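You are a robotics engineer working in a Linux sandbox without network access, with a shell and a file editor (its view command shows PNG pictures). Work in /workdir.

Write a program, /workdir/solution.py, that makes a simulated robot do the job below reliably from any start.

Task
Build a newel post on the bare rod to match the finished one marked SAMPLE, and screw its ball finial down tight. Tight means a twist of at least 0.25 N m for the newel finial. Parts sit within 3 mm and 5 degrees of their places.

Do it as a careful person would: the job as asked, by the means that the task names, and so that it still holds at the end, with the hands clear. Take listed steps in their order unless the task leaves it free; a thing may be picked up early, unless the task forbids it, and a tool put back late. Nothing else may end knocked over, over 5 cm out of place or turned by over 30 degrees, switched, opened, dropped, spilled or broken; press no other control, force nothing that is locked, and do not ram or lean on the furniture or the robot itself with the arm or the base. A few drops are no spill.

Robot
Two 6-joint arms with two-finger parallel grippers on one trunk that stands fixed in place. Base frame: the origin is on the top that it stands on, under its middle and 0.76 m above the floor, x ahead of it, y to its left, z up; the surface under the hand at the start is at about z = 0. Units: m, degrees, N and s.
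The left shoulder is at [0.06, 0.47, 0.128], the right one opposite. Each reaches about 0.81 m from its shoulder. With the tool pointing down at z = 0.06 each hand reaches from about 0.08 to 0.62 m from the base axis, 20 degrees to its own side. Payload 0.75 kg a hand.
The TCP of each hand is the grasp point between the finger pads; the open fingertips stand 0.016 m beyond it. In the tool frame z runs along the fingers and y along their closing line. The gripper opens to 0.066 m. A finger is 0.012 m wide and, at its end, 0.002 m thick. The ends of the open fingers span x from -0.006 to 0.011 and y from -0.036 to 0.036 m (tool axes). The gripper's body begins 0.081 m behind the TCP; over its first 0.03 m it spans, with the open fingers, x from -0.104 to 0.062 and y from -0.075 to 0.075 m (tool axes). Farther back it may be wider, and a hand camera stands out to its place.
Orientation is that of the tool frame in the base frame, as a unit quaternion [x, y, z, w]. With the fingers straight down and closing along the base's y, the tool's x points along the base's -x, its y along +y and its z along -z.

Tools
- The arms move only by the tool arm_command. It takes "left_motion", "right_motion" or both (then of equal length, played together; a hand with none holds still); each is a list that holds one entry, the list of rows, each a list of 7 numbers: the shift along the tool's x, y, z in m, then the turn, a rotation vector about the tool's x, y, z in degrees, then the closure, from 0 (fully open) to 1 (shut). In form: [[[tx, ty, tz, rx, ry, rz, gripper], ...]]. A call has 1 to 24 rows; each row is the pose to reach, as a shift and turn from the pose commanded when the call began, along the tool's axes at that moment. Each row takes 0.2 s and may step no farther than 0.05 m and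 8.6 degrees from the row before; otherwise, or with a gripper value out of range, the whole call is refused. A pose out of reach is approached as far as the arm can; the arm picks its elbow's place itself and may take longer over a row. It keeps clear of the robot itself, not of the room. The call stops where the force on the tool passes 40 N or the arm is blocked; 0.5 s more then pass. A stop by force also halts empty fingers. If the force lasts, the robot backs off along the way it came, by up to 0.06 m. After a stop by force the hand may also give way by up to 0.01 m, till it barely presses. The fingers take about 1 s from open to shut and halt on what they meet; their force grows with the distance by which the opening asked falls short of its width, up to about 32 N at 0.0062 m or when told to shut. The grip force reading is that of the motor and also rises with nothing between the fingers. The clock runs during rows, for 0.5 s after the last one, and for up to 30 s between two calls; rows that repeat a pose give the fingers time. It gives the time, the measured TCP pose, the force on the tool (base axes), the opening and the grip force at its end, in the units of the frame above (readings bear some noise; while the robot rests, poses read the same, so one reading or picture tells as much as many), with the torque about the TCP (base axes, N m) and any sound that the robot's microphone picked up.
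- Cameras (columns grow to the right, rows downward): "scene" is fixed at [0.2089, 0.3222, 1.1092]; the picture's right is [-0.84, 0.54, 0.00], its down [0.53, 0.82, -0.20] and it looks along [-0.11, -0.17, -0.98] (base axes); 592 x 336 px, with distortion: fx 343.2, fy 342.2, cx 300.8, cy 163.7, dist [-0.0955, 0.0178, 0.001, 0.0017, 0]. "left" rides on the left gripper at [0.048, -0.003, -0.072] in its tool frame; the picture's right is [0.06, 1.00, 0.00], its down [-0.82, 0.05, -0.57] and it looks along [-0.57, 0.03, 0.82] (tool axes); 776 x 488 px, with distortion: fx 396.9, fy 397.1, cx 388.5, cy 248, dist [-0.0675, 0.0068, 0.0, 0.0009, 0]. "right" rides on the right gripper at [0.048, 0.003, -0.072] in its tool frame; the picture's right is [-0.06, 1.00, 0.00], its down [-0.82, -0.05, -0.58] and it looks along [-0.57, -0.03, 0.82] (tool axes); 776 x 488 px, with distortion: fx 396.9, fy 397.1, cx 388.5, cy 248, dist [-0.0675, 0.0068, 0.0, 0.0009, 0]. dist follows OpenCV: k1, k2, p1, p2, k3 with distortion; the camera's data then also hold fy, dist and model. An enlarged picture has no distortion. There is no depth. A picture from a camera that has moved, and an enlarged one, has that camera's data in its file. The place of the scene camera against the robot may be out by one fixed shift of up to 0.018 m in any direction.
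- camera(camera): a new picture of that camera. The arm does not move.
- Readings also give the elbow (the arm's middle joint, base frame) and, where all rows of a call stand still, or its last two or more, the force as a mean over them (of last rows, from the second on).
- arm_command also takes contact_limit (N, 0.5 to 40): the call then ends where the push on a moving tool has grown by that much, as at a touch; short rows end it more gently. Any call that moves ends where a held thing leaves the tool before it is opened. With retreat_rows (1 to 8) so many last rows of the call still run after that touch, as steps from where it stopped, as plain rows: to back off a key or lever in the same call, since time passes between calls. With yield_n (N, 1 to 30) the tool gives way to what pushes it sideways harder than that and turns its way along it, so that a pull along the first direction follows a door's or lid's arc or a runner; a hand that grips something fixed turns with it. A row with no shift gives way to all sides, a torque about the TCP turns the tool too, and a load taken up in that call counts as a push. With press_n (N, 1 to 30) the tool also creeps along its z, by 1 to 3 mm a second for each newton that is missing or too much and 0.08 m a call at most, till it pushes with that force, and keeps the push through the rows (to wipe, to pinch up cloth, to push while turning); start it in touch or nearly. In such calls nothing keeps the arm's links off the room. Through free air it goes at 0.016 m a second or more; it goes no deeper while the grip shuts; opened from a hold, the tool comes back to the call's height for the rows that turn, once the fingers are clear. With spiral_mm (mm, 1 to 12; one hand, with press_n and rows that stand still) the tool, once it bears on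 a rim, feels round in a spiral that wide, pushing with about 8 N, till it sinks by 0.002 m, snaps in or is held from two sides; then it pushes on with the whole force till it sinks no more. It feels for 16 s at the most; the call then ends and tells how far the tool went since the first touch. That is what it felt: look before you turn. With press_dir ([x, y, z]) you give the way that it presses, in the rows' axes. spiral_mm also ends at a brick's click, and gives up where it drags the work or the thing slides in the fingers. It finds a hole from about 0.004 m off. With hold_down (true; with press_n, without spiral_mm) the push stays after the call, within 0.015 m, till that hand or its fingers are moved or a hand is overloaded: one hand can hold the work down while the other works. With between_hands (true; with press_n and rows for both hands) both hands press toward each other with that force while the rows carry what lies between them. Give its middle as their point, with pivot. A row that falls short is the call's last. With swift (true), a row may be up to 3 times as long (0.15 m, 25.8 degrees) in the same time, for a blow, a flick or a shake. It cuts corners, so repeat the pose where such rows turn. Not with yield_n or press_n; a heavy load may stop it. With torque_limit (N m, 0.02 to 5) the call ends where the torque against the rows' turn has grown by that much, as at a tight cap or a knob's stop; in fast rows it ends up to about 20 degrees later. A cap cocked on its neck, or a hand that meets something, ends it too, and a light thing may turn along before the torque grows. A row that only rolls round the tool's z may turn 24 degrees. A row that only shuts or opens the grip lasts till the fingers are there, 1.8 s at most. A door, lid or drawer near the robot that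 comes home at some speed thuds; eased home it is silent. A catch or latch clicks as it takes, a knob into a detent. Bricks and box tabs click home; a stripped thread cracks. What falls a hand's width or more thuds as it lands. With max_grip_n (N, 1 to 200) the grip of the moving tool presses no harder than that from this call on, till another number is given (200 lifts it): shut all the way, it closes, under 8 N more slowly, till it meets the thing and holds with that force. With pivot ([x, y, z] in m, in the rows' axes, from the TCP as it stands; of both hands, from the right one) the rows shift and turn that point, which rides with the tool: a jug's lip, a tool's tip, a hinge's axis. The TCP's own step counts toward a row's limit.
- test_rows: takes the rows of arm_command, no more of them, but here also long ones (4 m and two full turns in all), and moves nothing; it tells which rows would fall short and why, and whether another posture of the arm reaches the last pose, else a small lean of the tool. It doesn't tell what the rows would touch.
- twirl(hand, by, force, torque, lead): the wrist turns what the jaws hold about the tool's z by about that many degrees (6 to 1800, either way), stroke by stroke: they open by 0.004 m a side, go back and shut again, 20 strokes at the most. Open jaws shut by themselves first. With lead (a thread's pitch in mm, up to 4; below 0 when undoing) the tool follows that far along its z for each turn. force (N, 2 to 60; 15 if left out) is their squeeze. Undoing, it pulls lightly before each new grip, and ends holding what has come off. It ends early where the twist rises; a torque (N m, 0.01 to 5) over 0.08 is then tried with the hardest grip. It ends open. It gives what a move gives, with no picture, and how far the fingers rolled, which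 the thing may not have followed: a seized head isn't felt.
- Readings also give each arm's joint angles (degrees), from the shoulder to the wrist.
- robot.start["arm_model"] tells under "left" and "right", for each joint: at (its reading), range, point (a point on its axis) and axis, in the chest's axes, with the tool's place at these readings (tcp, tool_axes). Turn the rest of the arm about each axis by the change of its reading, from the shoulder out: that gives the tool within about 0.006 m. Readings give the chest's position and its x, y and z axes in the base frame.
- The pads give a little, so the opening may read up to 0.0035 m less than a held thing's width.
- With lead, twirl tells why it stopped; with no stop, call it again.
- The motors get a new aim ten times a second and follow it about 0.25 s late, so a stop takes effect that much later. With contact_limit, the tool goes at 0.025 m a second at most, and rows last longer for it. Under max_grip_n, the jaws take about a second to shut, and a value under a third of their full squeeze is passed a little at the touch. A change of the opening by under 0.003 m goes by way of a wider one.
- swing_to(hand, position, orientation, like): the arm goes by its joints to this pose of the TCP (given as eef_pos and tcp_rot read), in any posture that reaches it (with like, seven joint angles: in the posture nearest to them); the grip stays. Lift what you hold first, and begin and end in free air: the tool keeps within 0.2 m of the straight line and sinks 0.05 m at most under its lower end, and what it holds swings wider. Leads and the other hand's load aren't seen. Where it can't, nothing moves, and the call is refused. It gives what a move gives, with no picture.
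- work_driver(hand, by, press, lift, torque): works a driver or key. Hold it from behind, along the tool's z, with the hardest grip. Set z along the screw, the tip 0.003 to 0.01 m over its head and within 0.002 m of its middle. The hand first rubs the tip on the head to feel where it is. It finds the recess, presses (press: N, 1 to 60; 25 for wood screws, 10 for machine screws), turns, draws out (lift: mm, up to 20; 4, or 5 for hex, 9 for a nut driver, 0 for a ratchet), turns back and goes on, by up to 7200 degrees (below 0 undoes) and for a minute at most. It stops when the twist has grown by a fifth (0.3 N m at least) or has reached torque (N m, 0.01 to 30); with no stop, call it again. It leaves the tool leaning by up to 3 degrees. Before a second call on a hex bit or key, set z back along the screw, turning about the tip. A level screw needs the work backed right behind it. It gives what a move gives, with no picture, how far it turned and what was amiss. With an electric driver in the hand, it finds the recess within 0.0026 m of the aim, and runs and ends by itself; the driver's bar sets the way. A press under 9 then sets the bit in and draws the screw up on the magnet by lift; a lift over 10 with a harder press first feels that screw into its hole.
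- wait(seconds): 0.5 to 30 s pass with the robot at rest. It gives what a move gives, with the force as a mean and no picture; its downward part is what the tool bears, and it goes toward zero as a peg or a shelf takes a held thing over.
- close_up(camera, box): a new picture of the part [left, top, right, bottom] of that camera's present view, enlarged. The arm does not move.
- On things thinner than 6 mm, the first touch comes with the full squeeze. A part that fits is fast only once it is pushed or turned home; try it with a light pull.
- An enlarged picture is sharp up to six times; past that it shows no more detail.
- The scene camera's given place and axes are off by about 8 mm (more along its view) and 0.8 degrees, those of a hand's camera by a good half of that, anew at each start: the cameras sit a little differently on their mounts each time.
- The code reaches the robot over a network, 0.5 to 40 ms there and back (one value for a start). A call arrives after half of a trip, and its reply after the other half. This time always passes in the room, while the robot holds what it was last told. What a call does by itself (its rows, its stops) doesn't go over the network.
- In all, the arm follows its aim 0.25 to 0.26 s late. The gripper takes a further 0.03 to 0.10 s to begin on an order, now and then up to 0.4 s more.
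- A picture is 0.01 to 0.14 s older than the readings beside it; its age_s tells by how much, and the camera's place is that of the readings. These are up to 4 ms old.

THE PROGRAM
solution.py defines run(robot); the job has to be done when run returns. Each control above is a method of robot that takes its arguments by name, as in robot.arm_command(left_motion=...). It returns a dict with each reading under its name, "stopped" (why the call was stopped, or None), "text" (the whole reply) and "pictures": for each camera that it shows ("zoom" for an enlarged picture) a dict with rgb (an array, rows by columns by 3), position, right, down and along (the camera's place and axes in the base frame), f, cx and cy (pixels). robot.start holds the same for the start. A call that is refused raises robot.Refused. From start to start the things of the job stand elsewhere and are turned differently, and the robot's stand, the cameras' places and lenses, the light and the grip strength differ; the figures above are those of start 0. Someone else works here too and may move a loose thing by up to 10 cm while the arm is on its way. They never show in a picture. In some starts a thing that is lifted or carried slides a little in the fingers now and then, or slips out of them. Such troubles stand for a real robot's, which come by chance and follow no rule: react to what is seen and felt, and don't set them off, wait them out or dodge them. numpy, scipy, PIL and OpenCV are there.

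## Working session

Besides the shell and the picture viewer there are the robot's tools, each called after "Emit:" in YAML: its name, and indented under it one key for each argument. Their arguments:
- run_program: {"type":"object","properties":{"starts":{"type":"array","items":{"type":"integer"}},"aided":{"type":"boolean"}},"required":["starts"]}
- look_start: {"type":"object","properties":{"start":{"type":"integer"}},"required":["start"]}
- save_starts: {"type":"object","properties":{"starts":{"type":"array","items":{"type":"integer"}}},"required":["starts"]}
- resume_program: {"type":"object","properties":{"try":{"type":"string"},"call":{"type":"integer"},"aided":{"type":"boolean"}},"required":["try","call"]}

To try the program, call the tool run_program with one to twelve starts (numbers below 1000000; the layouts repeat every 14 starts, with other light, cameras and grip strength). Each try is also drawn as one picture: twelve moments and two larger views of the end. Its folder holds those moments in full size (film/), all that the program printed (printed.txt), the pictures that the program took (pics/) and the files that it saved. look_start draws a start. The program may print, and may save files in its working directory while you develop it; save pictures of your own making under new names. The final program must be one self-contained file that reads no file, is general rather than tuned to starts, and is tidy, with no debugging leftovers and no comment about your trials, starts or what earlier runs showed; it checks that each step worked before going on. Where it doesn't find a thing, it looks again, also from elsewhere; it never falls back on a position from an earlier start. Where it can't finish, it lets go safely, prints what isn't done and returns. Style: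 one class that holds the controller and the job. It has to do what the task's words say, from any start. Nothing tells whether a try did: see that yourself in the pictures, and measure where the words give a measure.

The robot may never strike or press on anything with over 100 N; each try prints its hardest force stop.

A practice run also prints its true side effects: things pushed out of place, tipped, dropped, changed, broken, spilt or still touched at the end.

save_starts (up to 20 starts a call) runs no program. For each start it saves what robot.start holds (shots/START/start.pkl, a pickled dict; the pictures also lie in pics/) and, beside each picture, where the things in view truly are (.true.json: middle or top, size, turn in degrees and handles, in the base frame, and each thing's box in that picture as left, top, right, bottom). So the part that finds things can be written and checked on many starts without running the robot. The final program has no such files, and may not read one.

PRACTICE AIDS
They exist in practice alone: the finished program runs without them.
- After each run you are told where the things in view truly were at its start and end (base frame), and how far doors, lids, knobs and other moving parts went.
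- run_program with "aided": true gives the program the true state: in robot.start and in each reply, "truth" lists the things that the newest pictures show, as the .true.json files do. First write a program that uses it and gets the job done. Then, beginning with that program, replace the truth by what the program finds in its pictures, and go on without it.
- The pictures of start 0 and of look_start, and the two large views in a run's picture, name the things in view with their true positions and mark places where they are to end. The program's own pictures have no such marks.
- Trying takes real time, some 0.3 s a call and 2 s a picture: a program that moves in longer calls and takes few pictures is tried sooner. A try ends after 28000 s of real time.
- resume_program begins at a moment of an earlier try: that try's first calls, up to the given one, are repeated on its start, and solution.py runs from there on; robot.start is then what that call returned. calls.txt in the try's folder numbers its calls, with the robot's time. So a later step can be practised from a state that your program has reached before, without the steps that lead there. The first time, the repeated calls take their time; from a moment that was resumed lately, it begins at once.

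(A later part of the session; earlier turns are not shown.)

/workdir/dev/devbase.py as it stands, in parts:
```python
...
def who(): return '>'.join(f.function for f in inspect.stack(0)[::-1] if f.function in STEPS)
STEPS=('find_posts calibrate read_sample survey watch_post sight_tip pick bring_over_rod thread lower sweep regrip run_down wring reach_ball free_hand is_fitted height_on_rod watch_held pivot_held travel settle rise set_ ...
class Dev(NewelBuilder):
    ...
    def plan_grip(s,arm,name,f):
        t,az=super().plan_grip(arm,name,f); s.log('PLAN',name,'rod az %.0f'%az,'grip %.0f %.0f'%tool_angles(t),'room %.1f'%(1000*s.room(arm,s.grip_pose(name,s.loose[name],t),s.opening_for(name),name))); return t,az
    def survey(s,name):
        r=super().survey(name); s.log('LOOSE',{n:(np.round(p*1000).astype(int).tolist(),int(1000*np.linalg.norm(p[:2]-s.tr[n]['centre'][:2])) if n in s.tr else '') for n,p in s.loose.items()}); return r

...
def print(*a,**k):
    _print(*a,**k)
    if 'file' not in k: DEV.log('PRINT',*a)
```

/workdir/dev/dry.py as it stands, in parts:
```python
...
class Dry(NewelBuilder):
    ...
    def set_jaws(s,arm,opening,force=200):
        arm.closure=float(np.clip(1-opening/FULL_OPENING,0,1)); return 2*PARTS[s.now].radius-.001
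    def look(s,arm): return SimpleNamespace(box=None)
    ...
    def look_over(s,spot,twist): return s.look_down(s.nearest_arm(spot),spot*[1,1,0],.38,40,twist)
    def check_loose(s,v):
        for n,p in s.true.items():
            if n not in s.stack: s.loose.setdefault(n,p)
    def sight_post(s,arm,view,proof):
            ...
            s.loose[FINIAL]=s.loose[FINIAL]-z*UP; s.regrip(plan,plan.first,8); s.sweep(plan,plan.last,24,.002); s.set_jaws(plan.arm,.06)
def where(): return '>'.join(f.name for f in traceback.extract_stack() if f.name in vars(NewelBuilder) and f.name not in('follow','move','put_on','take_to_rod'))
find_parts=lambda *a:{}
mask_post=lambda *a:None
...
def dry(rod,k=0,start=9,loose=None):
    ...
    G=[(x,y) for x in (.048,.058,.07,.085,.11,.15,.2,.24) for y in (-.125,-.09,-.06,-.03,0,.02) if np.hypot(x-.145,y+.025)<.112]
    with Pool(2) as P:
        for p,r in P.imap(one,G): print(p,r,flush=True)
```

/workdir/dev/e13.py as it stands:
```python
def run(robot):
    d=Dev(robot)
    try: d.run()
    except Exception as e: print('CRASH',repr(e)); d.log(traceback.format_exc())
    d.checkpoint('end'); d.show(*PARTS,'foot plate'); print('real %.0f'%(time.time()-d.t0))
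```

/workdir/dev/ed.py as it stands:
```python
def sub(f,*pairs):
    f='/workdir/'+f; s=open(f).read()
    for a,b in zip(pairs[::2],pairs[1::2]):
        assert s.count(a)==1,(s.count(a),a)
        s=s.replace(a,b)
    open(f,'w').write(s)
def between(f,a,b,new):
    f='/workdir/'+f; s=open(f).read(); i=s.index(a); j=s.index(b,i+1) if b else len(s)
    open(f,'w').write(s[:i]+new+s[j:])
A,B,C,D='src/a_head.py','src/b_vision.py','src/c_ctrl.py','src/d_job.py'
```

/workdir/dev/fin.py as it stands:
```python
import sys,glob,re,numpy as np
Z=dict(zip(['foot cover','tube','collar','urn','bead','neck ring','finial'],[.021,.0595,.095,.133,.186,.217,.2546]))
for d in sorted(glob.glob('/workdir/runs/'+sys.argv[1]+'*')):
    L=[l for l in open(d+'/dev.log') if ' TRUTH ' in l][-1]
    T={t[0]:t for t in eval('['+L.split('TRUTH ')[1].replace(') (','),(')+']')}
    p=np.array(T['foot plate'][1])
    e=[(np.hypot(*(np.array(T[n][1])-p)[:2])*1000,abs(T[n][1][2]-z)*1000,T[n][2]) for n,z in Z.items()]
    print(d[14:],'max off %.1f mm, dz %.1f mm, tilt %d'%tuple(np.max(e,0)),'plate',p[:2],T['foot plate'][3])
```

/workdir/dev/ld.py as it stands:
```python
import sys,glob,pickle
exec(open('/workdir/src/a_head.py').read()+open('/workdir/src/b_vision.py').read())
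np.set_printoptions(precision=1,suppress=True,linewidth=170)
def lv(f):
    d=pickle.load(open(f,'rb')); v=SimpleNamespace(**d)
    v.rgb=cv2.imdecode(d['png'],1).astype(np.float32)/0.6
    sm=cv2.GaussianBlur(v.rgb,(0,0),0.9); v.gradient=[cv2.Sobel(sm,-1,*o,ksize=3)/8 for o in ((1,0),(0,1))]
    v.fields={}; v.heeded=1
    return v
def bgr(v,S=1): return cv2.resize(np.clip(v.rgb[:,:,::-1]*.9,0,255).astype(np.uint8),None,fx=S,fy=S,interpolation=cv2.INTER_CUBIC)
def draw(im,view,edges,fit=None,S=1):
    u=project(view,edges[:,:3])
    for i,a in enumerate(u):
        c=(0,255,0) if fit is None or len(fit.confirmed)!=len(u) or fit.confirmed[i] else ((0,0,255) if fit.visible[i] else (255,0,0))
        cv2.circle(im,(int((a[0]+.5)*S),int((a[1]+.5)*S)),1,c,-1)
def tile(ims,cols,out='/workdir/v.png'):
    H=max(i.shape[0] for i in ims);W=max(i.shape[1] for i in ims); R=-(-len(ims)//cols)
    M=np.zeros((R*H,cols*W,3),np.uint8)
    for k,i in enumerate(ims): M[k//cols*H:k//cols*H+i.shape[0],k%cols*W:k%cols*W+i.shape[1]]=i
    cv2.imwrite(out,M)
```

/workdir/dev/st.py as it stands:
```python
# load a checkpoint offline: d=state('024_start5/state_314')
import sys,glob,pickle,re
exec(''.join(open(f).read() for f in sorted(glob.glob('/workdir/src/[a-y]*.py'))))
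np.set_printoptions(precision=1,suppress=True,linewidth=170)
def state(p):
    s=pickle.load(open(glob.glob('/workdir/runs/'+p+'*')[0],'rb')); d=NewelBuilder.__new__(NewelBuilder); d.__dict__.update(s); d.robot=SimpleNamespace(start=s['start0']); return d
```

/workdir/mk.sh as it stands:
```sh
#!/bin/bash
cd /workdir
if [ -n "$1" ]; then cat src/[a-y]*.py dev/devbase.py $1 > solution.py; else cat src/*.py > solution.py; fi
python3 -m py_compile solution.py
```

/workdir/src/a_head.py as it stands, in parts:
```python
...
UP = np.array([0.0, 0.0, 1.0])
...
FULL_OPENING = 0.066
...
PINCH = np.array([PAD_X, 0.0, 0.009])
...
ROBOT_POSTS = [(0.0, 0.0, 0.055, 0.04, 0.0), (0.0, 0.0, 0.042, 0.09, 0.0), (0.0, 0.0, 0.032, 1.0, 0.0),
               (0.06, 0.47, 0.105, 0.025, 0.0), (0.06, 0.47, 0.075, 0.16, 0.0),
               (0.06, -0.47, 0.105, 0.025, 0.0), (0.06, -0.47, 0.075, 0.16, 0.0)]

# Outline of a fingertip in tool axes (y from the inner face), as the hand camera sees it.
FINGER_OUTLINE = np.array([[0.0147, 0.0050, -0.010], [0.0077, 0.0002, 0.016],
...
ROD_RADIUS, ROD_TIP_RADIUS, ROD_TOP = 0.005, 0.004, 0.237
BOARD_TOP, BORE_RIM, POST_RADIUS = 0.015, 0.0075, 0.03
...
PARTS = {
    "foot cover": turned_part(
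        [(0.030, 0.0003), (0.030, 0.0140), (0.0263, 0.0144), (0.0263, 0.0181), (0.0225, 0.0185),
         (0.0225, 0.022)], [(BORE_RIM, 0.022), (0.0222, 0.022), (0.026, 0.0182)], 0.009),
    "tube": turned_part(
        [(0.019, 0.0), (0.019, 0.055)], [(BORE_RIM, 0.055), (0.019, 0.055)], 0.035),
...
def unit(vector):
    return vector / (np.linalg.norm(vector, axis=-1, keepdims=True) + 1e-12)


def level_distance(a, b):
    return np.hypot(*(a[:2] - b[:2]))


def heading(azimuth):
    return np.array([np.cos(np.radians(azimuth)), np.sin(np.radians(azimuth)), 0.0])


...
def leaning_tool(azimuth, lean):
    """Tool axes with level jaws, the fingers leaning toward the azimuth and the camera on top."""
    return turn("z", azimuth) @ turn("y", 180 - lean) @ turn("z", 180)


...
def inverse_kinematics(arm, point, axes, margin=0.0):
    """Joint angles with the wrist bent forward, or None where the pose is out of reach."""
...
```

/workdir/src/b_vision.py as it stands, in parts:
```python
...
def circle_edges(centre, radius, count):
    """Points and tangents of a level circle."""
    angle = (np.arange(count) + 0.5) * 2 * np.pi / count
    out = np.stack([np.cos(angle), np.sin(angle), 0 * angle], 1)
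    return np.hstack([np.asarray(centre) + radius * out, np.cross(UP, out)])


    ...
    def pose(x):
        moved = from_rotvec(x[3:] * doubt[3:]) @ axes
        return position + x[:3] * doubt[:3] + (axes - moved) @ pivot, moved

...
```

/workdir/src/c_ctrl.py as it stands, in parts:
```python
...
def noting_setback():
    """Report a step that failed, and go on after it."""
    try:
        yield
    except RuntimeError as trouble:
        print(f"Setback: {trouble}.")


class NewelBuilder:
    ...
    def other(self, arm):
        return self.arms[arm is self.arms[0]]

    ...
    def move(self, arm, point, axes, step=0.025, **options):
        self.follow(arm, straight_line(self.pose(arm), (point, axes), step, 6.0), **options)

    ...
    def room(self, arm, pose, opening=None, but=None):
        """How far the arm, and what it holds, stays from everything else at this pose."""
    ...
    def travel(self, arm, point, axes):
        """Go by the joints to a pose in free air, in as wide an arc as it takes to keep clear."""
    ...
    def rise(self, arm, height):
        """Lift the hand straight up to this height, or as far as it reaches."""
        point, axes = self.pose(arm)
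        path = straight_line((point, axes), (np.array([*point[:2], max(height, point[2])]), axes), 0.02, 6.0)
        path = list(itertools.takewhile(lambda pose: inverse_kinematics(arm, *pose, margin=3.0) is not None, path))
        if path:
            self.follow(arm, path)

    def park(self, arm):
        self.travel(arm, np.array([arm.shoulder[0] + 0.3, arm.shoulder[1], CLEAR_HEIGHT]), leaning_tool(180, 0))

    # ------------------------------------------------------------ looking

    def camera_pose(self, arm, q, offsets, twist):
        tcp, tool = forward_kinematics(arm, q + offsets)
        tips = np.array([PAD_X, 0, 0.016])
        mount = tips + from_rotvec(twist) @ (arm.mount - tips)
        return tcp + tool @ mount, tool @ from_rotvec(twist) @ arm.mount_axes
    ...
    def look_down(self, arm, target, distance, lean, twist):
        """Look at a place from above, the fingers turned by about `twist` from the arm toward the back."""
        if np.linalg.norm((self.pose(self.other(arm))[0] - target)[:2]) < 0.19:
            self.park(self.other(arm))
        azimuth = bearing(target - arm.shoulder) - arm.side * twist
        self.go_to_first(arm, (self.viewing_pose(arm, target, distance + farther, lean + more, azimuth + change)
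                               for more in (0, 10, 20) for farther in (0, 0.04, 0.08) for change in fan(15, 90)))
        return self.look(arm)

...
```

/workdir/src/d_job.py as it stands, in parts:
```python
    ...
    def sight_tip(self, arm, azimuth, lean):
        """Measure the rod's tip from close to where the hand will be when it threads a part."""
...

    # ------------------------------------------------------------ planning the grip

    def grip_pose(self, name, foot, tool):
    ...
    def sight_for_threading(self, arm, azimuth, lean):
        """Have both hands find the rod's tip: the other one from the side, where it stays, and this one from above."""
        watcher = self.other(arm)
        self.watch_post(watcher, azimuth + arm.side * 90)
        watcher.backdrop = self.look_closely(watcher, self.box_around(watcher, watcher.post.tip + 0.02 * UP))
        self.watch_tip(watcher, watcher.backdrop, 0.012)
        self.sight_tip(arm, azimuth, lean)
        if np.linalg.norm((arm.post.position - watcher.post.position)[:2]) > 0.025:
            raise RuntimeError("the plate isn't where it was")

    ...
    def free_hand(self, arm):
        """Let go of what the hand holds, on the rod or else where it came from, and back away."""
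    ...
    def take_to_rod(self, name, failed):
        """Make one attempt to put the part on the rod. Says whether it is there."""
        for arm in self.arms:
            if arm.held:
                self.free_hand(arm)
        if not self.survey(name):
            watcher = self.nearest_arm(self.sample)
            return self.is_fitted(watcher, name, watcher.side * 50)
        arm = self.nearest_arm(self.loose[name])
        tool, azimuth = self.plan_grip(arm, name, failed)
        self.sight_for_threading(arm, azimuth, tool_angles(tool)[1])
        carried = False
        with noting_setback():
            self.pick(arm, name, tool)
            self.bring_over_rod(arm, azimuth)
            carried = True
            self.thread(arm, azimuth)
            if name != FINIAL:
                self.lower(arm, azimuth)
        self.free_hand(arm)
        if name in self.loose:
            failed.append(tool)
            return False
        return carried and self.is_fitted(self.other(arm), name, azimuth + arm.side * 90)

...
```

```bash
cd /workdir && python3 - <<'E'
s=open('/workdir/dev/dry.py').read()
s=s.replace("    def check_loose(s,v):\n        for n,p in s.true.items():\n            if n not in s.stack: s.loose.setdefault(n,p)","    def check_loose(s,v): global TRUE; TRUE=s.true")
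s=s.replace("find_parts=lambda *a:{}","find_parts=lambda v,c,*a:{n:(1,TRUE[n]) for n in c}")
open('/workdir/dev/dry.py','w').write(s)
E
time python3 dev/dry.py | sed 's/Setback: //g' | cut -c1-330
```

```text
(0.048, -0.06) [('there is no room to take hold of the urn.', 6), ("GIVE UP the urn couldn't be put on the rod", 1), ('MAST __init__>__init__>run>lower>slide_down', 7), ('MAST __init__>__init__>run>free_hand', 3)]
(0.048, -0.03) [('there is no room to take hold of the foot cover.', 6), ("GIVE UP the foot cover couldn't be put on the rod", 1)]
(0.048, 0) [('the left arm has no clear way to [ 0.1 -0.   0.3].', 6), ("GIVE UP the foot cover couldn't be put on the rod", 1)]
(0.048, 0.02) [('the left arm has no clear way to [0.1 0.  0.3].', 6), ("GIVE UP the foot cover couldn't be put on the rod", 1)]
(0.058, -0.09) []
(0.058, -0.06) [('MAST __init__>__init__>run>lower>slide_down', 6)]
(0.058, -0.03) [('MAST __init__>__init__>run>lower>slide_down', 22), ('MAST __init__>__init__>run>free_hand', 2)]
(0.058, 0) [('the left arm has no clear way to [ 0.1 -0.   0.3].', 6), ("GIVE UP the foot cover couldn't be put on the rod", 1)]
(0.058, 0.02) [('the left arm has no clear way to [0.1 0.  0.3].', 6), ("GIVE UP the foot cover couldn't be put on the rod", 1)]
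(0.07, -0.09) []
(0.07, -0.06) []
(0.07, -0.03) [('MAST __init__>__init__>run>lower>slide_down', 5)]
(0.07, 0) []
(0.07, 0.02) []
(0.085, -0.09) []
(0.085, -0.06) []
(0.085, -0.03) []
(0.085, 0) []
(0.085, 0.02) []
(0.11, -0.125) []
(0.11, -0.09) []
(0.11, -0.06) []
(0.11, -0.03) []
(0.11, 0) []
(0.11, 0.02) []
(0.15, -0.125) []
(0.15, -0.09) []
(0.15, -0.06) []
(0.15, -0.03) []
(0.15, 0) []
(0.15, 0.02) []
(0.2, -0.09) []
(0.2, -0.06) []
(0.2, -0.03) []
(0.2, 0) []
(0.2, 0.02) []
(0.24, -0.06) []
(0.24, -0.03) []
(0.24, 0) []
(0.24, 0.02) []
real	2m6.069s
user	4m7.890s
sys	0m0.139s
```

```bash
cd /workdir; cat > /tmp/a.py <<'E'
exec(open('/workdir/dev/st.py').read())
d=state('030_start110/state_040')
for a in d.arms:
    a.offsets=np.zeros(6); a.q=inverse_kinematics(a,np.array([.36,a.shoulder[1],.36]),leaning_tool(180,0))
d.joints=lambda a:a.q
d.loose={n:np.r_[d.tr[n]['centre'][:2],BOARD_TOP] for n in PARTS}
for rod in ((.065,-.028),(.058,-.061),(.06,0),(.048,-.02),(.04,-.03),(.045,.01),(.04,-.06)):
    d.rod=np.array([*rod,0]); out=[]
    for arm in d.arms:
      for lean in (45,55):
        def m(az):
            t=leaning_tool(az,lean); p=d.rod+.06*UP-t@PINCH
            return min(d.room(arm,(p+s,t),.03,'post') for s in (0,.04*unit(d.rod),-.06*t[:,2]))
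        az=max(range(-180,180,5),key=m); out.append('%s %d: az %d room %.0f'%(arm.hand[0],lean,az,1000*m(az)))
    print(rod,out)
E
python3 /tmp/a.py
```

```text
(0.065, -0.028) ['l 45: az 165 room 18', 'l 55: az 170 room 16', 'r 45: az 155 room 19', 'r 55: az 155 room 18']
(0.058, -0.061) ['l 45: az -180 room 20', 'l 55: az -180 room 18', 'r 45: az 150 room 25', 'r 55: az -180 room 18']
(0.06, 0) ['l 45: az -180 room 11', 'l 55: az -180 room 11', 'r 45: az 170 room 8', 'r 55: az 160 room 6']
(0.048, -0.02) ['l 45: az 160 room 3', 'l 55: az 165 room 1', 'r 45: az 155 room 3', 'r 55: az 155 room 3']
(0.04, -0.03) ['l 45: az 165 room -4', 'l 55: az 165 room -4', 'r 45: az 145 room 1', 'r 55: az 145 room 1']
(0.045, 0.01) ['l 45: az -165 room -3', 'l 55: az -165 room -3', 'r 45: az 175 room -7', 'r 55: az 165 room -10']
(0.04, -0.06) ['l 45: az -180 room 10', 'l 55: az -160 room 10', 'r 45: az 150 room 15', 'r 55: az 150 room 14']
```

```bash
cd /workdir && cat > /tmp/b.py <<'E'
exec(open('/workdir/dev/ld.py').read())
ims=[]
for f in sorted(glob.glob('/workdir/runs/030_start110/view_0[45]*'))[2:6]:
    v=lv(f); im=bgr(v,1); print(f[-40:])
    for x,y,r,top,_ in ROBOT_POSTS[:3]:
        for z in np.linspace(0,min(top,.3),4): draw(im,v,circle_edges([x,y,z],r,40))
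    ims.append(im)
tile(ims,2)
E
python3 /tmp/b.py
```

```text
/030_start110/view_044_survey-survey.pkl
uns/030_start110/view_047_watch_post.pkl
/workdir/runs/030_start110/view_048_.pkl
runs/030_start110/view_050_sight_tip.pkl
```

View /workdir/v.png

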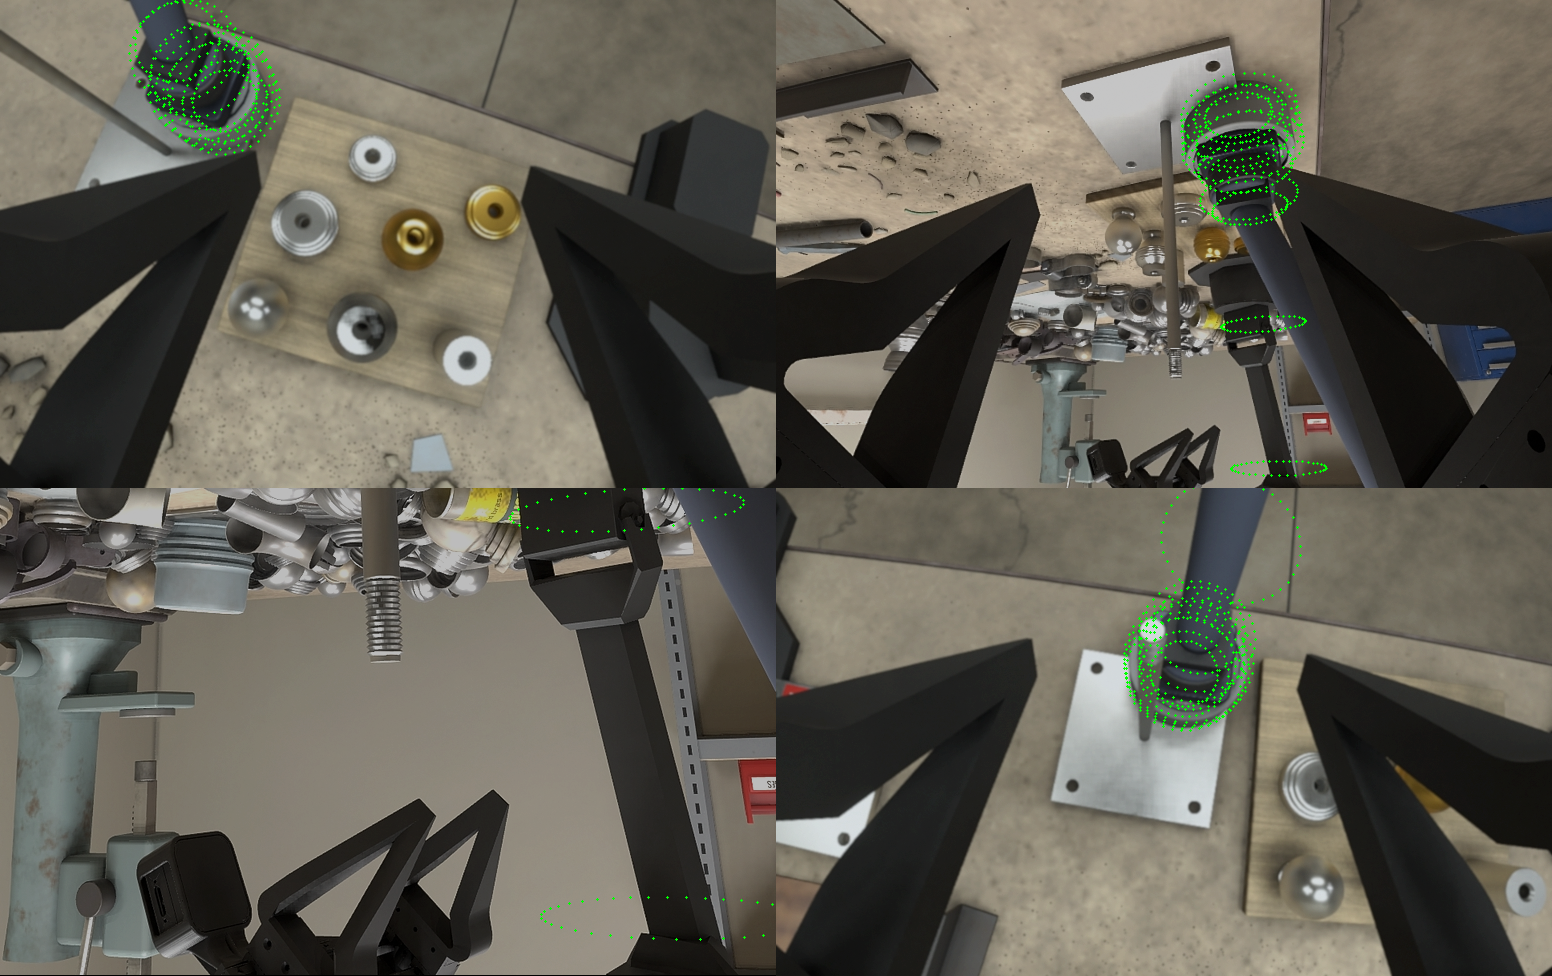

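```bash
cd /workdir && python3 - <<'E'
exec(open('/workdir/dev/ed.py').read())
sub(D,'''    # ------------------------------------------------------------ planning the grip
''','''    # ------------------------------------------------------------ making room round the rod

    def draw_plate_out(self):
        """Pull the plate forward by its bare rod, so that the parts pass the foot of the robot's mast."""
        pull, opening = np.array([min(0.11 - self.rod[0], 0.045), 0, 0]), 0.03

        def poses(azimuth):
            tool, back = leaning_tool(azimuth, 55), -0.05 * heading(azimuth)
            return [(self.rod + 0.1 * UP - tool @ PINCH + shift, tool) for shift in (back, 0, pull, pull + back)]

        arm, azimuth = max(itertools.product(self.arms, range(0, 360, 5)),
                           key=lambda way: min(self.room(way[0], pose, opening, "post") for pose in poses(way[1])))
        self.sight_tip(arm, azimuth, 40)
        before, on_rod, pulled, clear = poses(azimuth)
        arm.closure = 1 - opening / FULL_OPENING
        self.travel(arm, *before)
        try:
            self.move(arm, *on_rod, 0.005, contact_limit=20)
            if abs(self.set_jaws(arm, 0) + 0.001 - 2 * ROD_RADIUS) > 0.004:
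                raise RuntimeError("the jaws didn't close on the rod")
            self.move(arm, *pulled, 0.003, free=False)
            self.rod = self.rod + pull
        finally:
            self.set_jaws(arm, opening)
            self.move(arm, *clear, 0.008)
            arm.closure = 0.0
            self.rise(arm, 0.27)
        self.sight_tip(arm, azimuth, 40)

    # ------------------------------------------------------------ planning the grip
''','''                self.free_hand(arm)
        if not self.survey(name):
''','''                self.free_hand(arm)
        if not self.stack and np.linalg.norm(self.rod) < MAST_CLEARANCE:
            with noting_setback():
                self.draw_plate_out()
        if not self.survey(name):
''')
sub(A,'''               (0.06, -0.47, 0.105, 0.025, 0.0), (0.06, -0.47, 0.075, 0.16, 0.0)]
''','''               (0.06, -0.47, 0.105, 0.025, 0.0), (0.06, -0.47, 0.075, 0.16, 0.0)]
MAST_CLEARANCE = 0.085
''')
s=open('/workdir/dev/devbase.py').read()
s=s.replace("STEPS=('find_posts","STEPS=('draw_plate_out find_posts"); open('/workdir/dev/devbase.py','w').write(s)
s=open('/workdir/dev/dry.py').read()
s=s.replace("return 2*PARTS[s.now].radius-.001","return .009 if 'draw_plate' in where() else 2*PARTS[s.now].radius-.001")
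s=s.replace("def where(): return '>'.join(f.name for f in traceback.extract_stack() if f.name in vars(NewelBuilder) and f.name not in('follow','move','put_on','take_to_rod'))","def where(): return '>'.join(f.name for f in traceback.extract_stack() if f.name in vars(NewelBuilder) and f.name not in('follow','move','put_on','take_to_rod','__init__','run'))")
s=s.replace("    with Pool(2) as P:","    if len(sys.argv)>1: G=[(x,y) for x in (.04,.048,.058,.07,.08) for y in (-.06,-.03,0,.02)]\n    with Pool(2) as P:")
open('/workdir/dev/dry.py','w').write(s)
E
time python3 dev/dry.py near | sed 's/Setback: //g' | cut -c1-330; ./mk.sh dev/e13.py
```

```text
(0.04, -0.06) [('there is no room to take hold of the foot cover.', 6), ("GIVE UP the foot cover couldn't be put on the rod", 1)]
(0.04, -0.03) [('there is no room to take hold of the foot cover.', 1)]
(0.04, 0) []
(0.04, 0.02) []
(0.048, -0.06) [('there is no room to take hold of the foot cover.', 6), ("GIVE UP the foot cover couldn't be put on the rod", 1)]
(0.048, -0.03) [('there is no room to take hold of the foot cover.', 1)]
(0.048, 0) []
(0.048, 0.02) []
(0.058, -0.06) [('there is no room to take hold of the foot cover.', 6), ("GIVE UP the foot cover couldn't be put on the rod", 1)]
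(0.058, -0.03) [('there is no room to take hold of the foot cover.', 1)]
(0.058, 0) []
(0.058, 0.02) []
(0.07, -0.06) []
(0.07, -0.03) [('there is no room to take hold of the foot cover.', 1)]
(0.07, 0) []
(0.07, 0.02) []
(0.08, -0.06) []
(0.08, -0.03) []
(0.08, 0) []
(0.08, 0.02) []
real	1m7.660s
user	2m9.214s
sys	0m0.131s
```

```bash
cd /workdir && python3 - <<'E'
exec(open('/workdir/dev/ed.py').read())
sub(C,'''        if np.linalg.norm((self.pose(self.other(arm))[0] - target)[:2]) < 0.19:
            self.park(self.other(arm))
''','''        self.make_way(arm, target)
''','''leaning_tool(180, 0))

''','''leaning_tool(180, 0))

    def make_way(self, arm, place):
        """Park the other arm if its hand is near a place where this one is to go."""
        if level_distance(self.pose(self.other(arm))[0], place) < 0.19:
            self.park(self.other(arm))

''')
sub(D,'''        tool, azimuth = self.plan_grip(arm, name, failed)
''','''        self.make_way(arm, self.rod)
        tool, azimuth = self.plan_grip(arm, name, failed)
''','''        if np.linalg.norm((arm.post.position - watcher.post.position)[:2]) > 0.025:''','''        if level_distance(arm.post.position, watcher.post.position) > 0.025:''')
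E
time python3 dev/dry.py near | sed 's/Setback: //g' | cut -c1-330 | grep -v '\[\]'; ./mk.sh dev/e13.py
```

```text
real	1m39.510s
user	3m15.689s
sys	0m0.177s
```

Emit:
run_program:
  starts: [110,0,25,109,201,202,203,204,205,206,207,208]
  aided: true

```text
start 110: the program ran to its end; ended at 738 s after 485 calls; force stops 0; side effects: none; picture: runs/031_start110/film.png
truly, at the start (base frame, m): newel foot plate middle [0.136, -0.019, 0.118], turned -93.0 degrees; newel foot cover middle [0.087, 0.124, 0.026], turned -88.0 degrees; newel tube middle [0.152, 0.286, 0.043], turned -88.0 degrees; newel collar middle [0.022, 0.282, 0.023], turned -88.0 degrees; newel urn middle [0.155, 0.201, 0.045], turned -88.0 degrees; newel bead middle [0.072, 0.219, 0.038], turned -88.0 degrees; newel neck ring middle [0.011, 0.162, 0.023], turned -88.0 degrees; newel finial middle [0.167, 0.116, 0.045], turned -88.0 degrees; gear wheel middle [0.512, -0.521, 0.04], turned -90.0 degrees; clamp nut middle [0.34, 0.317, 0.03], turned -6.0 degrees; cement flake middle [0.394, -0.38, 0.002], turned 29.0 degrees; gate clamp middle [0.374, 0.335, 0.026], turned -6.0 degrees; cement flake middle [0.458, -0.39, 0.002], turned 71.0 degrees; cement flake middle [0.448, -0.354, 0.002], turned 48.0 degrees; clamp nut middle [0.383, 0.306, 0.016], turned 176.0 degrees; stone chip middle [0.304, 0.342, 0.004], turned -27.0 degrees
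truly, at the end (base frame, m): 
Setback: the left arm was stopped: stopped in row 9 (left hand): the force on the tool changed by as much as was asked; the commanded pose now lies on the row's line, as far along as the tool got.
Setback: the tube isn't where it was.
The post is built, and its finial is screwed down with 0.52 N m.
real 1187

start 0: the program ran to its end; ended at 657 s after 447 calls; force stops 0; side effects: none; picture: runs/031_start0/film.png
truly, at the start (base frame, m): newel foot plate middle [0.146, -0.022, 0.118], turned -89.0 degrees; newel foot cover middle [0.087, 0.12, 0.026], turned -90.0 degrees; newel tube middle [0.156, 0.28, 0.043], turned -90.0 degrees; newel collar middle [0.026, 0.279, 0.023], turned -90.0 degrees; newel urn middle [0.157, 0.195, 0.045], turned -90.0 degrees; newel bead middle [0.074, 0.214, 0.038], turned -90.0 degrees; newel neck ring middle [0.012, 0.159, 0.023], turned -90.0 degrees; newel finial middle [0.167, 0.11, 0.045], turned -90.0 degrees; gear wheel middle [0.512, -0.521, 0.04], turned -90.0 degrees; cement flake middle [0.394, -0.38, 0.002], turned 29.0 degrees; cement flake middle [0.458, -0.39, 0.002], turned 71.0 degrees; cement flake middle [0.448, -0.354, 0.002], turned 48.0 degrees; cement flake middle [0.482, -0.376, 0.002], turned -57.0 degrees; cement flake middle [0.487, -0.335, 0.002], turned 35.0 degrees; wire end middle [0.461, -0.314, 0.001], turned -47.0 degrees; cement flake middle [0.426, -0.3, 0.002], turned 13.0 degrees
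truly, at the end (base frame, m): 
The post is built, and its finial is screwed down with 0.42 N m.
real 1065

start 25: the program ran to its end; ended at 700 s after 465 calls; force stops 0; side effects: none; picture: runs/031_start25/film.png
truly, at the start (base frame, m): 
truly, at the end (base frame, m): 
The post is built, and its finial is screwed down with 0.39 N m.
real 1108

start 109: the program ran to its end; ended at 694 s after 473 calls; force stops 0; side effects: none; picture: runs/031_start109/film.png
truly, at the start (base frame, m): newel foot plate middle [0.143, -0.031, 0.118], turned -89.0 degrees; newel foot cover middle [0.094, 0.112, 0.026], turned -90.0 degrees; newel tube middle [0.165, 0.271, 0.043], turned -90.0 degrees; newel collar middle [0.035, 0.272, 0.023], turned -90.0 degrees; newel urn middle [0.165, 0.186, 0.045], turned -90.0 degrees; newel bead middle [0.083, 0.207, 0.038], turned -90.0 degrees; newel neck ring middle [0.019, 0.152, 0.023], turned -90.0 degrees; newel finial middle [0.174, 0.101, 0.045], turned -90.0 degrees; gear wheel middle [0.512, -0.521, 0.04], turned -90.0 degrees; cement flake middle [0.394, -0.38, 0.002], turned 29.0 degrees; cement flake middle [0.458, -0.39, 0.002], turned 71.0 degrees; clamp nut middle [0.34, 0.317, 0.03], turned -6.0 degrees; cement flake middle [0.448, -0.354, 0.002], turned 48.0 degrees; gate clamp middle [0.374, 0.335, 0.026], turned -6.0 degrees; stone chip middle [0.304, 0.342, 0.004], turned -27.0 degrees; stone chip middle [0.291, 0.323, 0.006], turned -1.0 degrees
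truly, at the end (base frame, m): 
Setback: the left arm was stopped: stopped in row 9 (left hand): the force on the tool changed by as much as was asked; the commanded pose now lies on the row's line, as far along as the tool got.
The post is built, and its finial is screwed down with 0.46 N m.
real 1142

start 201: the program ran to its end; ended at 927 s after 644 calls; force stops 0; side effects: none; picture: runs/031_start201/film.png
truly, at the start (base frame, m): newel foot plate middle [0.156, -0.011, 0.118], turned -90.0 degrees; newel foot cover middle [0.09, 0.125, 0.026], turned -90.0 degrees; newel tube middle [0.16, 0.285, 0.043], turned -90.0 degrees; newel collar middle [0.03, 0.285, 0.023], turned -90.0 degrees; newel urn middle [0.16, 0.2, 0.045], turned -90.0 degrees; newel bead middle [0.078, 0.22, 0.038], turned -90.0 degrees; newel neck ring middle [0.015, 0.165, 0.023], turned -90.0 degrees; newel finial middle [0.17, 0.115, 0.045], turned -90.0 degrees; gear wheel middle [0.512, -0.521, 0.04], turned -90.0 degrees; cement flake middle [0.394, -0.38, 0.002], turned 29.0 degrees; cement flake middle [0.458, -0.39, 0.002], turned 71.0 degrees; cement flake middle [0.448, -0.354, 0.002], turned 48.0 degrees; cement flake middle [0.482, -0.376, 0.002], turned -57.0 degrees; wire end middle [0.461, -0.314, 0.001], turned -47.0 degrees; cement flake middle [0.426, -0.3, 0.002], turned 13.0 degrees; rusty plate middle [0.296, -0.332, 0.002], turned -90.0 degrees
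truly, at the end (base frame, m): 
Setback: the left arm was stopped: stopped in row 3 (left hand): the force on the tool changed by as much as was asked; the commanded pose now lies on the row's line, as far along as the tool got.
Setback: the left arm has no clear way to [ 0.1 -0.   0.3].
The post is built, and its finial is screwed down with 0.39 N m.
real 1361

start 202: the program ran to its end; ended at 839 s after 561 calls; force stops 0; side effects: none; picture: runs/031_start202/film.png
truly, at the start (base frame, m): newel foot plate middle [0.148, -0.023, 0.118], turned -98.0 degrees; newel foot cover middle [0.079, 0.126, 0.026], turned -91.0 degrees; newel tube middle [0.151, 0.285, 0.043], turned -91.0 degrees; newel collar middle [0.021, 0.287, 0.023], turned -91.0 degrees; newel urn middle [0.15, 0.2, 0.045], turned -91.0 degrees; newel bead middle [0.069, 0.221, 0.038], turned -91.0 degrees; newel neck ring middle [0.005, 0.167, 0.023], turned -91.0 degrees; newel finial middle [0.159, 0.115, 0.045], turned -91.0 degrees; gear wheel middle [0.512, -0.521, 0.04], turned -90.0 degrees; cement flake middle [0.394, -0.38, 0.002], turned 29.0 degrees; cement flake middle [0.458, -0.39, 0.002], turned 71.0 degrees; cement flake middle [0.448, -0.354, 0.002], turned 48.0 degrees; cement flake middle [0.482, -0.376, 0.002], turned -57.0 degrees; clamp nut middle [0.34, 0.317, 0.03], turned -6.0 degrees; gate clamp middle [0.374, 0.335, 0.026], turned -6.0 degrees; wire end middle [0.461, -0.314, 0.001], turned -47.0 degrees
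truly, at the end (base frame, m): 
truly, parts that move: pliers handle turns from 0 (shut) to 32 (open) degrees: 0 at the start, 0 to 0 on the way, 0 at the end
Setback: the urn slipped out of the fingers.
Setback: the urn isn't where it was.
Setback: the urn slipped out of the fingers.
Setback: the urn slipped out of the fingers.
Setback: the right arm was stopped: stopped in row 14 (right hand): the held thing left the tool; the commanded pose is now the measured one.
The post is built, and its finial is screwed down with 0.52 N m.
real 1288

start 203: the program ran to its end; ended at 659 s after 443 calls; force stops 0; side effects: none; picture: runs/031_start203/film.png
truly, at the start (base frame, m): newel foot plate middle [0.156, -0.025, 0.118], turned -99.0 degrees; newel foot cover middle [0.098, 0.123, 0.026], turned -89.0 degrees; newel tube middle [0.164, 0.285, 0.043], turned -89.0 degrees; newel collar middle [0.034, 0.282, 0.023], turned -89.0 degrees; newel urn middle [0.166, 0.2, 0.045], turned -89.0 degrees; newel bead middle [0.084, 0.218, 0.038], turned -89.0 degrees; newel neck ring middle [0.022, 0.161, 0.023], turned -89.0 degrees; newel finial middle [0.179, 0.115, 0.045], turned -89.0 degrees; gear wheel middle [0.512, -0.521, 0.04], turned -90.0 degrees; cement flake middle [0.394, -0.38, 0.002], turned 29.0 degrees; cement flake middle [0.458, -0.39, 0.002], turned 71.0 degrees; cement flake middle [0.448, -0.354, 0.002], turned 48.0 degrees; cement flake middle [0.482, -0.376, 0.002], turned -57.0 degrees; wire end middle [0.461, -0.314, 0.001], turned -47.0 degrees; cement flake middle [0.426, -0.3, 0.002], turned 13.0 degrees; rusty plate middle [0.296, -0.332, 0.002], turned -90.0 degrees
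truly, at the end (base frame, m): 
The post is built, and its finial is screwed down with 0.49 N m.
real 1060

start 204: the program ran to its end; ended at 751 s after 508 calls; force stops 0; side effects: none; picture: runs/031_start204/film.png
truly, at the start (base frame, m): newel foot plate middle [0.133, -0.03, 0.118], turned -94.0 degrees; newel foot cover middle [0.077, 0.119, 0.026], turned -89.0 degrees; newel tube middle [0.144, 0.28, 0.043], turned -89.0 degrees; newel collar middle [0.014, 0.277, 0.023], turned -89.0 degrees; newel urn middle [0.146, 0.195, 0.045], turned -89.0 degrees; newel bead middle [0.063, 0.213, 0.038], turned -89.0 degrees; newel neck ring middle [0.001, 0.157, 0.023], turned -89.0 degrees; newel finial middle [0.157, 0.11, 0.045], turned -89.0 degrees; gear wheel middle [0.512, -0.521, 0.04], turned -90.0 degrees; cement flake middle [0.394, -0.38, 0.002], turned 29.0 degrees; cement flake middle [0.458, -0.39, 0.002], turned 71.0 degrees; cement flake middle [0.448, -0.354, 0.002], turned 48.0 degrees; cement flake middle [0.482, -0.376, 0.002], turned -57.0 degrees; wire end middle [0.461, -0.314, 0.001], turned -47.0 degrees; cement flake middle [0.426, -0.3, 0.002], turned 13.0 degrees; rusty plate middle [0.296, -0.332, 0.002], turned -90.0 degrees
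truly, at the end (base frame, m): 
truly, parts that move: pliers handle turns from 0 (shut) to 32 (open) degrees: 0 at the start, 0 to 0 on the way, 0 at the end
Setback: the urn isn't where it was.
Setback: the finial isn't to be seen between the fingers.
The post is built, and its finial is screwed down with 0.41 N m.
real 1179

start 205: the program ran to its end; ended at 684 s after 451 calls; force stops 0; side effects: none; picture: runs/031_start205/film.png
truly, at the start (base frame, m): newel foot plate middle [0.158, -0.03, 0.118], turned -100.0 degrees; newel foot cover middle [0.1, 0.122, 0.026], turned -90.0 degrees; newel tube middle [0.169, 0.283, 0.043], turned -90.0 degrees; newel collar middle [0.039, 0.282, 0.023], turned -90.0 degrees; newel urn middle [0.17, 0.198, 0.045], turned -90.0 degrees; newel bead middle [0.088, 0.217, 0.038], turned -90.0 degrees; newel neck ring middle [0.025, 0.162, 0.023], turned -90.0 degrees; newel finial middle [0.18, 0.113, 0.045], turned -90.0 degrees; gear wheel middle [0.512, -0.521, 0.04], turned -90.0 degrees; cement flake middle [0.394, -0.38, 0.002], turned 29.0 degrees; cement flake middle [0.458, -0.39, 0.002], turned 71.0 degrees; cement flake middle [0.448, -0.354, 0.002], turned 48.0 degrees; cement flake middle [0.482, -0.376, 0.002], turned -57.0 degrees; cement flake middle [0.487, -0.335, 0.002], turned 35.0 degrees; wire end middle [0.461, -0.314, 0.001], turned -47.0 degrees; cement flake middle [0.426, -0.3, 0.002], turned 13.0 degrees
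truly, at the end (base frame, m): 
The post is built, and its finial is screwed down with 0.44 N m.
real 1096

start 206: the program ran to its end; ended at 755 s after 517 calls; force stops 0; side effects: none; picture: runs/031_start206/film.png
truly, at the start (base frame, m): newel foot plate middle [0.145, -0.024, 0.118], turned -98.0 degrees; newel foot cover middle [0.093, 0.134, 0.026], turned -86.0 degrees; newel tube middle [0.153, 0.298, 0.043], turned -86.0 degrees; newel collar middle [0.024, 0.29, 0.023], turned -86.0 degrees; newel urn middle [0.159, 0.214, 0.045], turned -86.0 degrees; newel bead middle [0.076, 0.228, 0.038], turned -86.0 degrees; newel neck ring middle [0.016, 0.169, 0.023], turned -86.0 degrees; newel finial middle [0.174, 0.129, 0.045], turned -86.0 degrees; gear wheel middle [0.512, -0.521, 0.04], turned -90.0 degrees; cement flake middle [0.394, -0.38, 0.002], turned 29.0 degrees; cement flake middle [0.458, -0.39, 0.002], turned 71.0 degrees; cement flake middle [0.448, -0.354, 0.002], turned 48.0 degrees; cement flake middle [0.482, -0.376, 0.002], turned -57.0 degrees; cement flake middle [0.487, -0.335, 0.002], turned 35.0 degrees; wire end middle [0.461, -0.314, 0.001], turned -47.0 degrees; cement flake middle [0.426, -0.3, 0.002], turned 13.0 degrees
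truly, at the end (base frame, m): newel foot plate middle [0.145, -0.025, 0.118], turned -98.0 degrees; newel foot cover middle [0.145, -0.024, 0.021], turned 142.0 degrees; newel tube middle [0.145, -0.025, 0.059], turned -98.0 degrees; newel collar middle [0.144, -0.025, 0.095], turned 107.0 degrees; newel urn middle [0.144, -0.025, 0.133], turned -80.0 degrees; newel bead middle [0.144, -0.025, 0.186], turned -74.0 degrees; newel neck ring middle [0.144, -0.025, 0.217], turned -92.0 degrees; newel finial middle [0.145, -0.025, 0.255], turned -154.0 degrees; ball finial middle [0.317, 0.55, 0.034], turned 151.0 degrees; ball finial middle [0.229, 0.521, 0.031], turned 37.0 degrees; gate clamp middle [0.374, 0.335, 0.026], turned -6.0 degrees; pipe elbow middle [0.391, 0.58, 0.022], turned -106.0 degrees; gear wheel middle [0.512, -0.521, 0.04], turned -90.0 degrees; cement flake middle [0.394, -0.38, 0.002], turned 29.0 degrees; round blank middle [0.363, 0.614, 0.019], turned -92.0 degrees; ribbed ball middle [0.29, 0.641, 0.035], turned 110.0 degrees
Setback: the urn slipped out of the fingers.
Setback: the bead slipped out of the fingers.
The post is built, and its finial is screwed down with 0.44 N m.
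real 1185

start 207: the program ran to its end; ended at 786 s after 523 calls; force stops 0; side effects: none; picture: runs/031_start207/film.png
truly, at the start (base frame, m): 
truly, at the end (base frame, m): 
Setback: the tube slipped out of the fingers.
Setback: the urn slipped out of the fingers.
Setback: the left arm was stopped: stopped in row 9 (left hand): the force on the tool changed by as much as was asked; the commanded pose now lies on the row's line, as far along as the tool got.
The post is built, and its finial is screwed down with 0.43 N m.
real 1210

start 208: the program ran to its end; ended at 731 s after 489 calls; force stops 0; side effects: none; picture: runs/031_start208/film.png
truly, at the start (base frame, m): newel foot plate middle [0.136, -0.019, 0.118], turned -93.0 degrees; newel foot cover middle [0.087, 0.124, 0.026], turned -88.0 degrees; newel tube middle [0.152, 0.286, 0.043], turned -88.0 degrees; newel collar middle [0.022, 0.282, 0.023], turned -88.0 degrees; newel urn middle [0.155, 0.201, 0.045], turned -88.0 degrees; newel bead middle [0.072, 0.219, 0.038], turned -88.0 degrees; newel neck ring middle [0.011, 0.162, 0.023], turned -88.0 degrees; newel finial middle [0.167, 0.116, 0.045], turned -88.0 degrees; gear wheel middle [0.512, -0.521, 0.04], turned -90.0 degrees; cement flake middle [0.394, -0.38, 0.002], turned 29.0 degrees; cement flake middle [0.458, -0.39, 0.002], turned 71.0 degrees; cement flake middle [0.448, -0.354, 0.002], turned 48.0 degrees; cement flake middle [0.482, -0.376, 0.002], turned -57.0 degrees; cement flake middle [0.487, -0.335, 0.002], turned 35.0 degrees; wire end middle [0.461, -0.314, 0.001], turned -47.0 degrees; cement flake middle [0.426, -0.3, 0.002], turned 13.0 degrees
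truly, at the end (base frame, m): 
Setback: the urn isn't where it was.
Setback: the finial isn't to be seen on the rod.
The post is built, and its finial is screwed down with 0.39 N m.
real 1206
```

```bash
cd /workdir; python3 dev/fin.py 031; for s in 110 109 201 207; do echo "## $s"; grep -B5 "PRINT Setback: the left arm was stopped" runs/031_start$s/dev.log | cut -c1-170; done
```

```text
031_start0 max off 1.0 mm, dz 0.5 mm, tilt 0 plate [ 0.146 -0.022] -89.0
031_start109 max off 0.0 mm, dz 0.5 mm, tilt 0 plate [ 0.143 -0.032] -89.0
031_start110 max off 1.0 mm, dz 0.5 mm, tilt 0 plate [ 0.136 -0.019] -93.0
031_start201 max off 1.0 mm, dz 0.5 mm, tilt 0 plate [ 0.107 -0.005] -91.0
031_start202 max off 1.4 mm, dz 0.5 mm, tilt 0 plate [ 0.151 -0.024] -99.0
031_start203 max off 1.4 mm, dz 0.5 mm, tilt 0 plate [ 0.158 -0.027] -101.0
031_start204 max off 1.4 mm, dz 0.5 mm, tilt 0 plate [ 0.137 -0.039] -99.0
031_start205 max off 1.4 mm, dz 0.5 mm, tilt 0 plate [ 0.158 -0.03 ] -100.0
031_start206 max off 1.0 mm, dz 0.5 mm, tilt 0 plate [ 0.145 -0.025] -98.0
031_start207 max off 1.4 mm, dz 0.5 mm, tilt 0 plate [ 0.142 -0.031] -89.0
031_start208 max off 1.4 mm, dz 0.5 mm, tilt 0 plate [ 0.136 -0.02 ] -94.0
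031_start25 max off 1.0 mm, dz 0.5 mm, tilt 0 plate [ 0.143 -0.031] -89.0
## 110
41 pick l t 102.5 p [ 93.8 124.4  77. ] az -160 lean 15.0 F [0.5, 0.3, 5.1] Mz -0.08 w 65.7 0.0 {'contact_limit': 20} 
42 fit_standing [ 93.7 125.9   0.3] 0.70 col 1.0
43 pick l t 104.5 p [ 96.9 126.7  53.4] az -160 lean 14.9 F [0.4, -2.3, 5.3] Mz -0.14 w 65.7 0.1 {'contact_limit': 20} 
44 fit_standing [ 93.5 126.2   3. ] 0.61 col 1.0
45 pick l t 107.5 p [100.8 126.5  31.1] az -160 lean 15.2 F [-0.9, 2.5, 1.3] Mz 0.06 w 65.6 0.1 {'contact_limit': 20} stopped in row 9 (left hand): the force on the tool 
45 PRINT Setback: the left arm was stopped: stopped in row 9 (left hand): the force on the tool changed by as much as was asked; the commanded pose now lies on the row's 
## 109
271 pick l t 403.9 p [ 37.6 162.1  73.6] az -129 lean 39.5 F [1.2, -0.6, 6.0] Mz -0.26 w 59.6 0.0 {'contact_limit': 20} 
272 fit_standing [ 28.4 155.8  -0.1] 0.83 col 1.0
273 pick l t 405.8 p [ 35.5 161.8  51.6] az -130 lean 40.0 F [1.1, -1.7, 5.8] Mz -0.26 w 59.6 0.1 {'contact_limit': 20} 
274 fit_standing [ 28.3 155.6   0.9] 0.78 col 1.0
275 pick l t 408.9 p [ 35.4 156.9  27.7] az -129 lean 41.5 F [1.3, -3.5, -2.3] Mz -0.02 w 59.6 0.6 {'contact_limit': 20} stopped in row 9 (left hand): the force on the to
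275 PRINT Setback: the left arm was stopped: stopped in row 9 (left hand): the force on the tool changed by as much as was asked; the commanded pose now lies on the row's
## 201
47 draw_plate_out>travel l t 118.7 p [120.7 -11.7 102.1] az 176 lean 55.1 F [-0.3, 0.0, 2.1] Mz 0.02 w 29.9 0.1  
48 draw_plate_out l t 120.2 p [115.9  -9.7  96.9] az 176 lean 55.4 F [-3.5, 6.4, -1.0] Mz 0.19 w 29.9 0.1 {'contact_limit': 20} stopped in row 3 (left hand): the force on
49 draw_plate_out>set_jaws l t 121.5 p [116.1  -9.8  97. ] az 176 lean 55.4 F [-4.1, 5.9, -0.2] Mz 0.14 w 29.9 0.1 {'max_grip_n': 200} 
50 draw_plate_out l t 123.4 p [164.5 -14.3 112.6] az 175 lean 55.3 F [-12.0, 19.7, -1.2] Mz 0.19 w 29.9 0.0  
51 draw_plate_out>rise l t 125.0 p [166.4 -14.5 211.5] az 175 lean 55.5 F [-12.0, 21.0, -5.6] Mz 0.23 w 65.9 0.0  
51 PRINT Setback: the left arm was stopped: stopped in row 3 (left hand): the force on the tool changed by as much as was asked; the commanded pose now lies on the row's 
## 207
331 pick l t 497.2 p [ 33.8 160.3  78.1] az -130 lean 40.0 F [0.9, -2.6, 6.8] Mz -0.25 w 59.5 0.0 {'contact_limit': 20} 
332 fit_standing [ 27.2 154.6  -0.4] 0.82 col 1.0
333 pick l t 499.2 p [ 32.5 160.5  52.9] az -130 lean 40.4 F [2.7, -1.1, 6.3] Mz -0.25 w 59.5 0.1 {'contact_limit': 20} 
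334 fit_standing [ 27.5 154.3   1.2] 0.78 col 1.0
335 pick l t 502.1 p [ 28.1 155.7  28.2] az -130 lean 41.2 F [1.6, -2.0, -1.3] Mz -0.1 w 59.8 0.0 {'contact_limit': 20} stopped in row 9 (left hand): the force on the too
335 PRINT Setback: the left arm was stopped: stopped in row 9 (left hand): the force on the tool changed by as much as was asked; the commanded pose now lies on the row's
```

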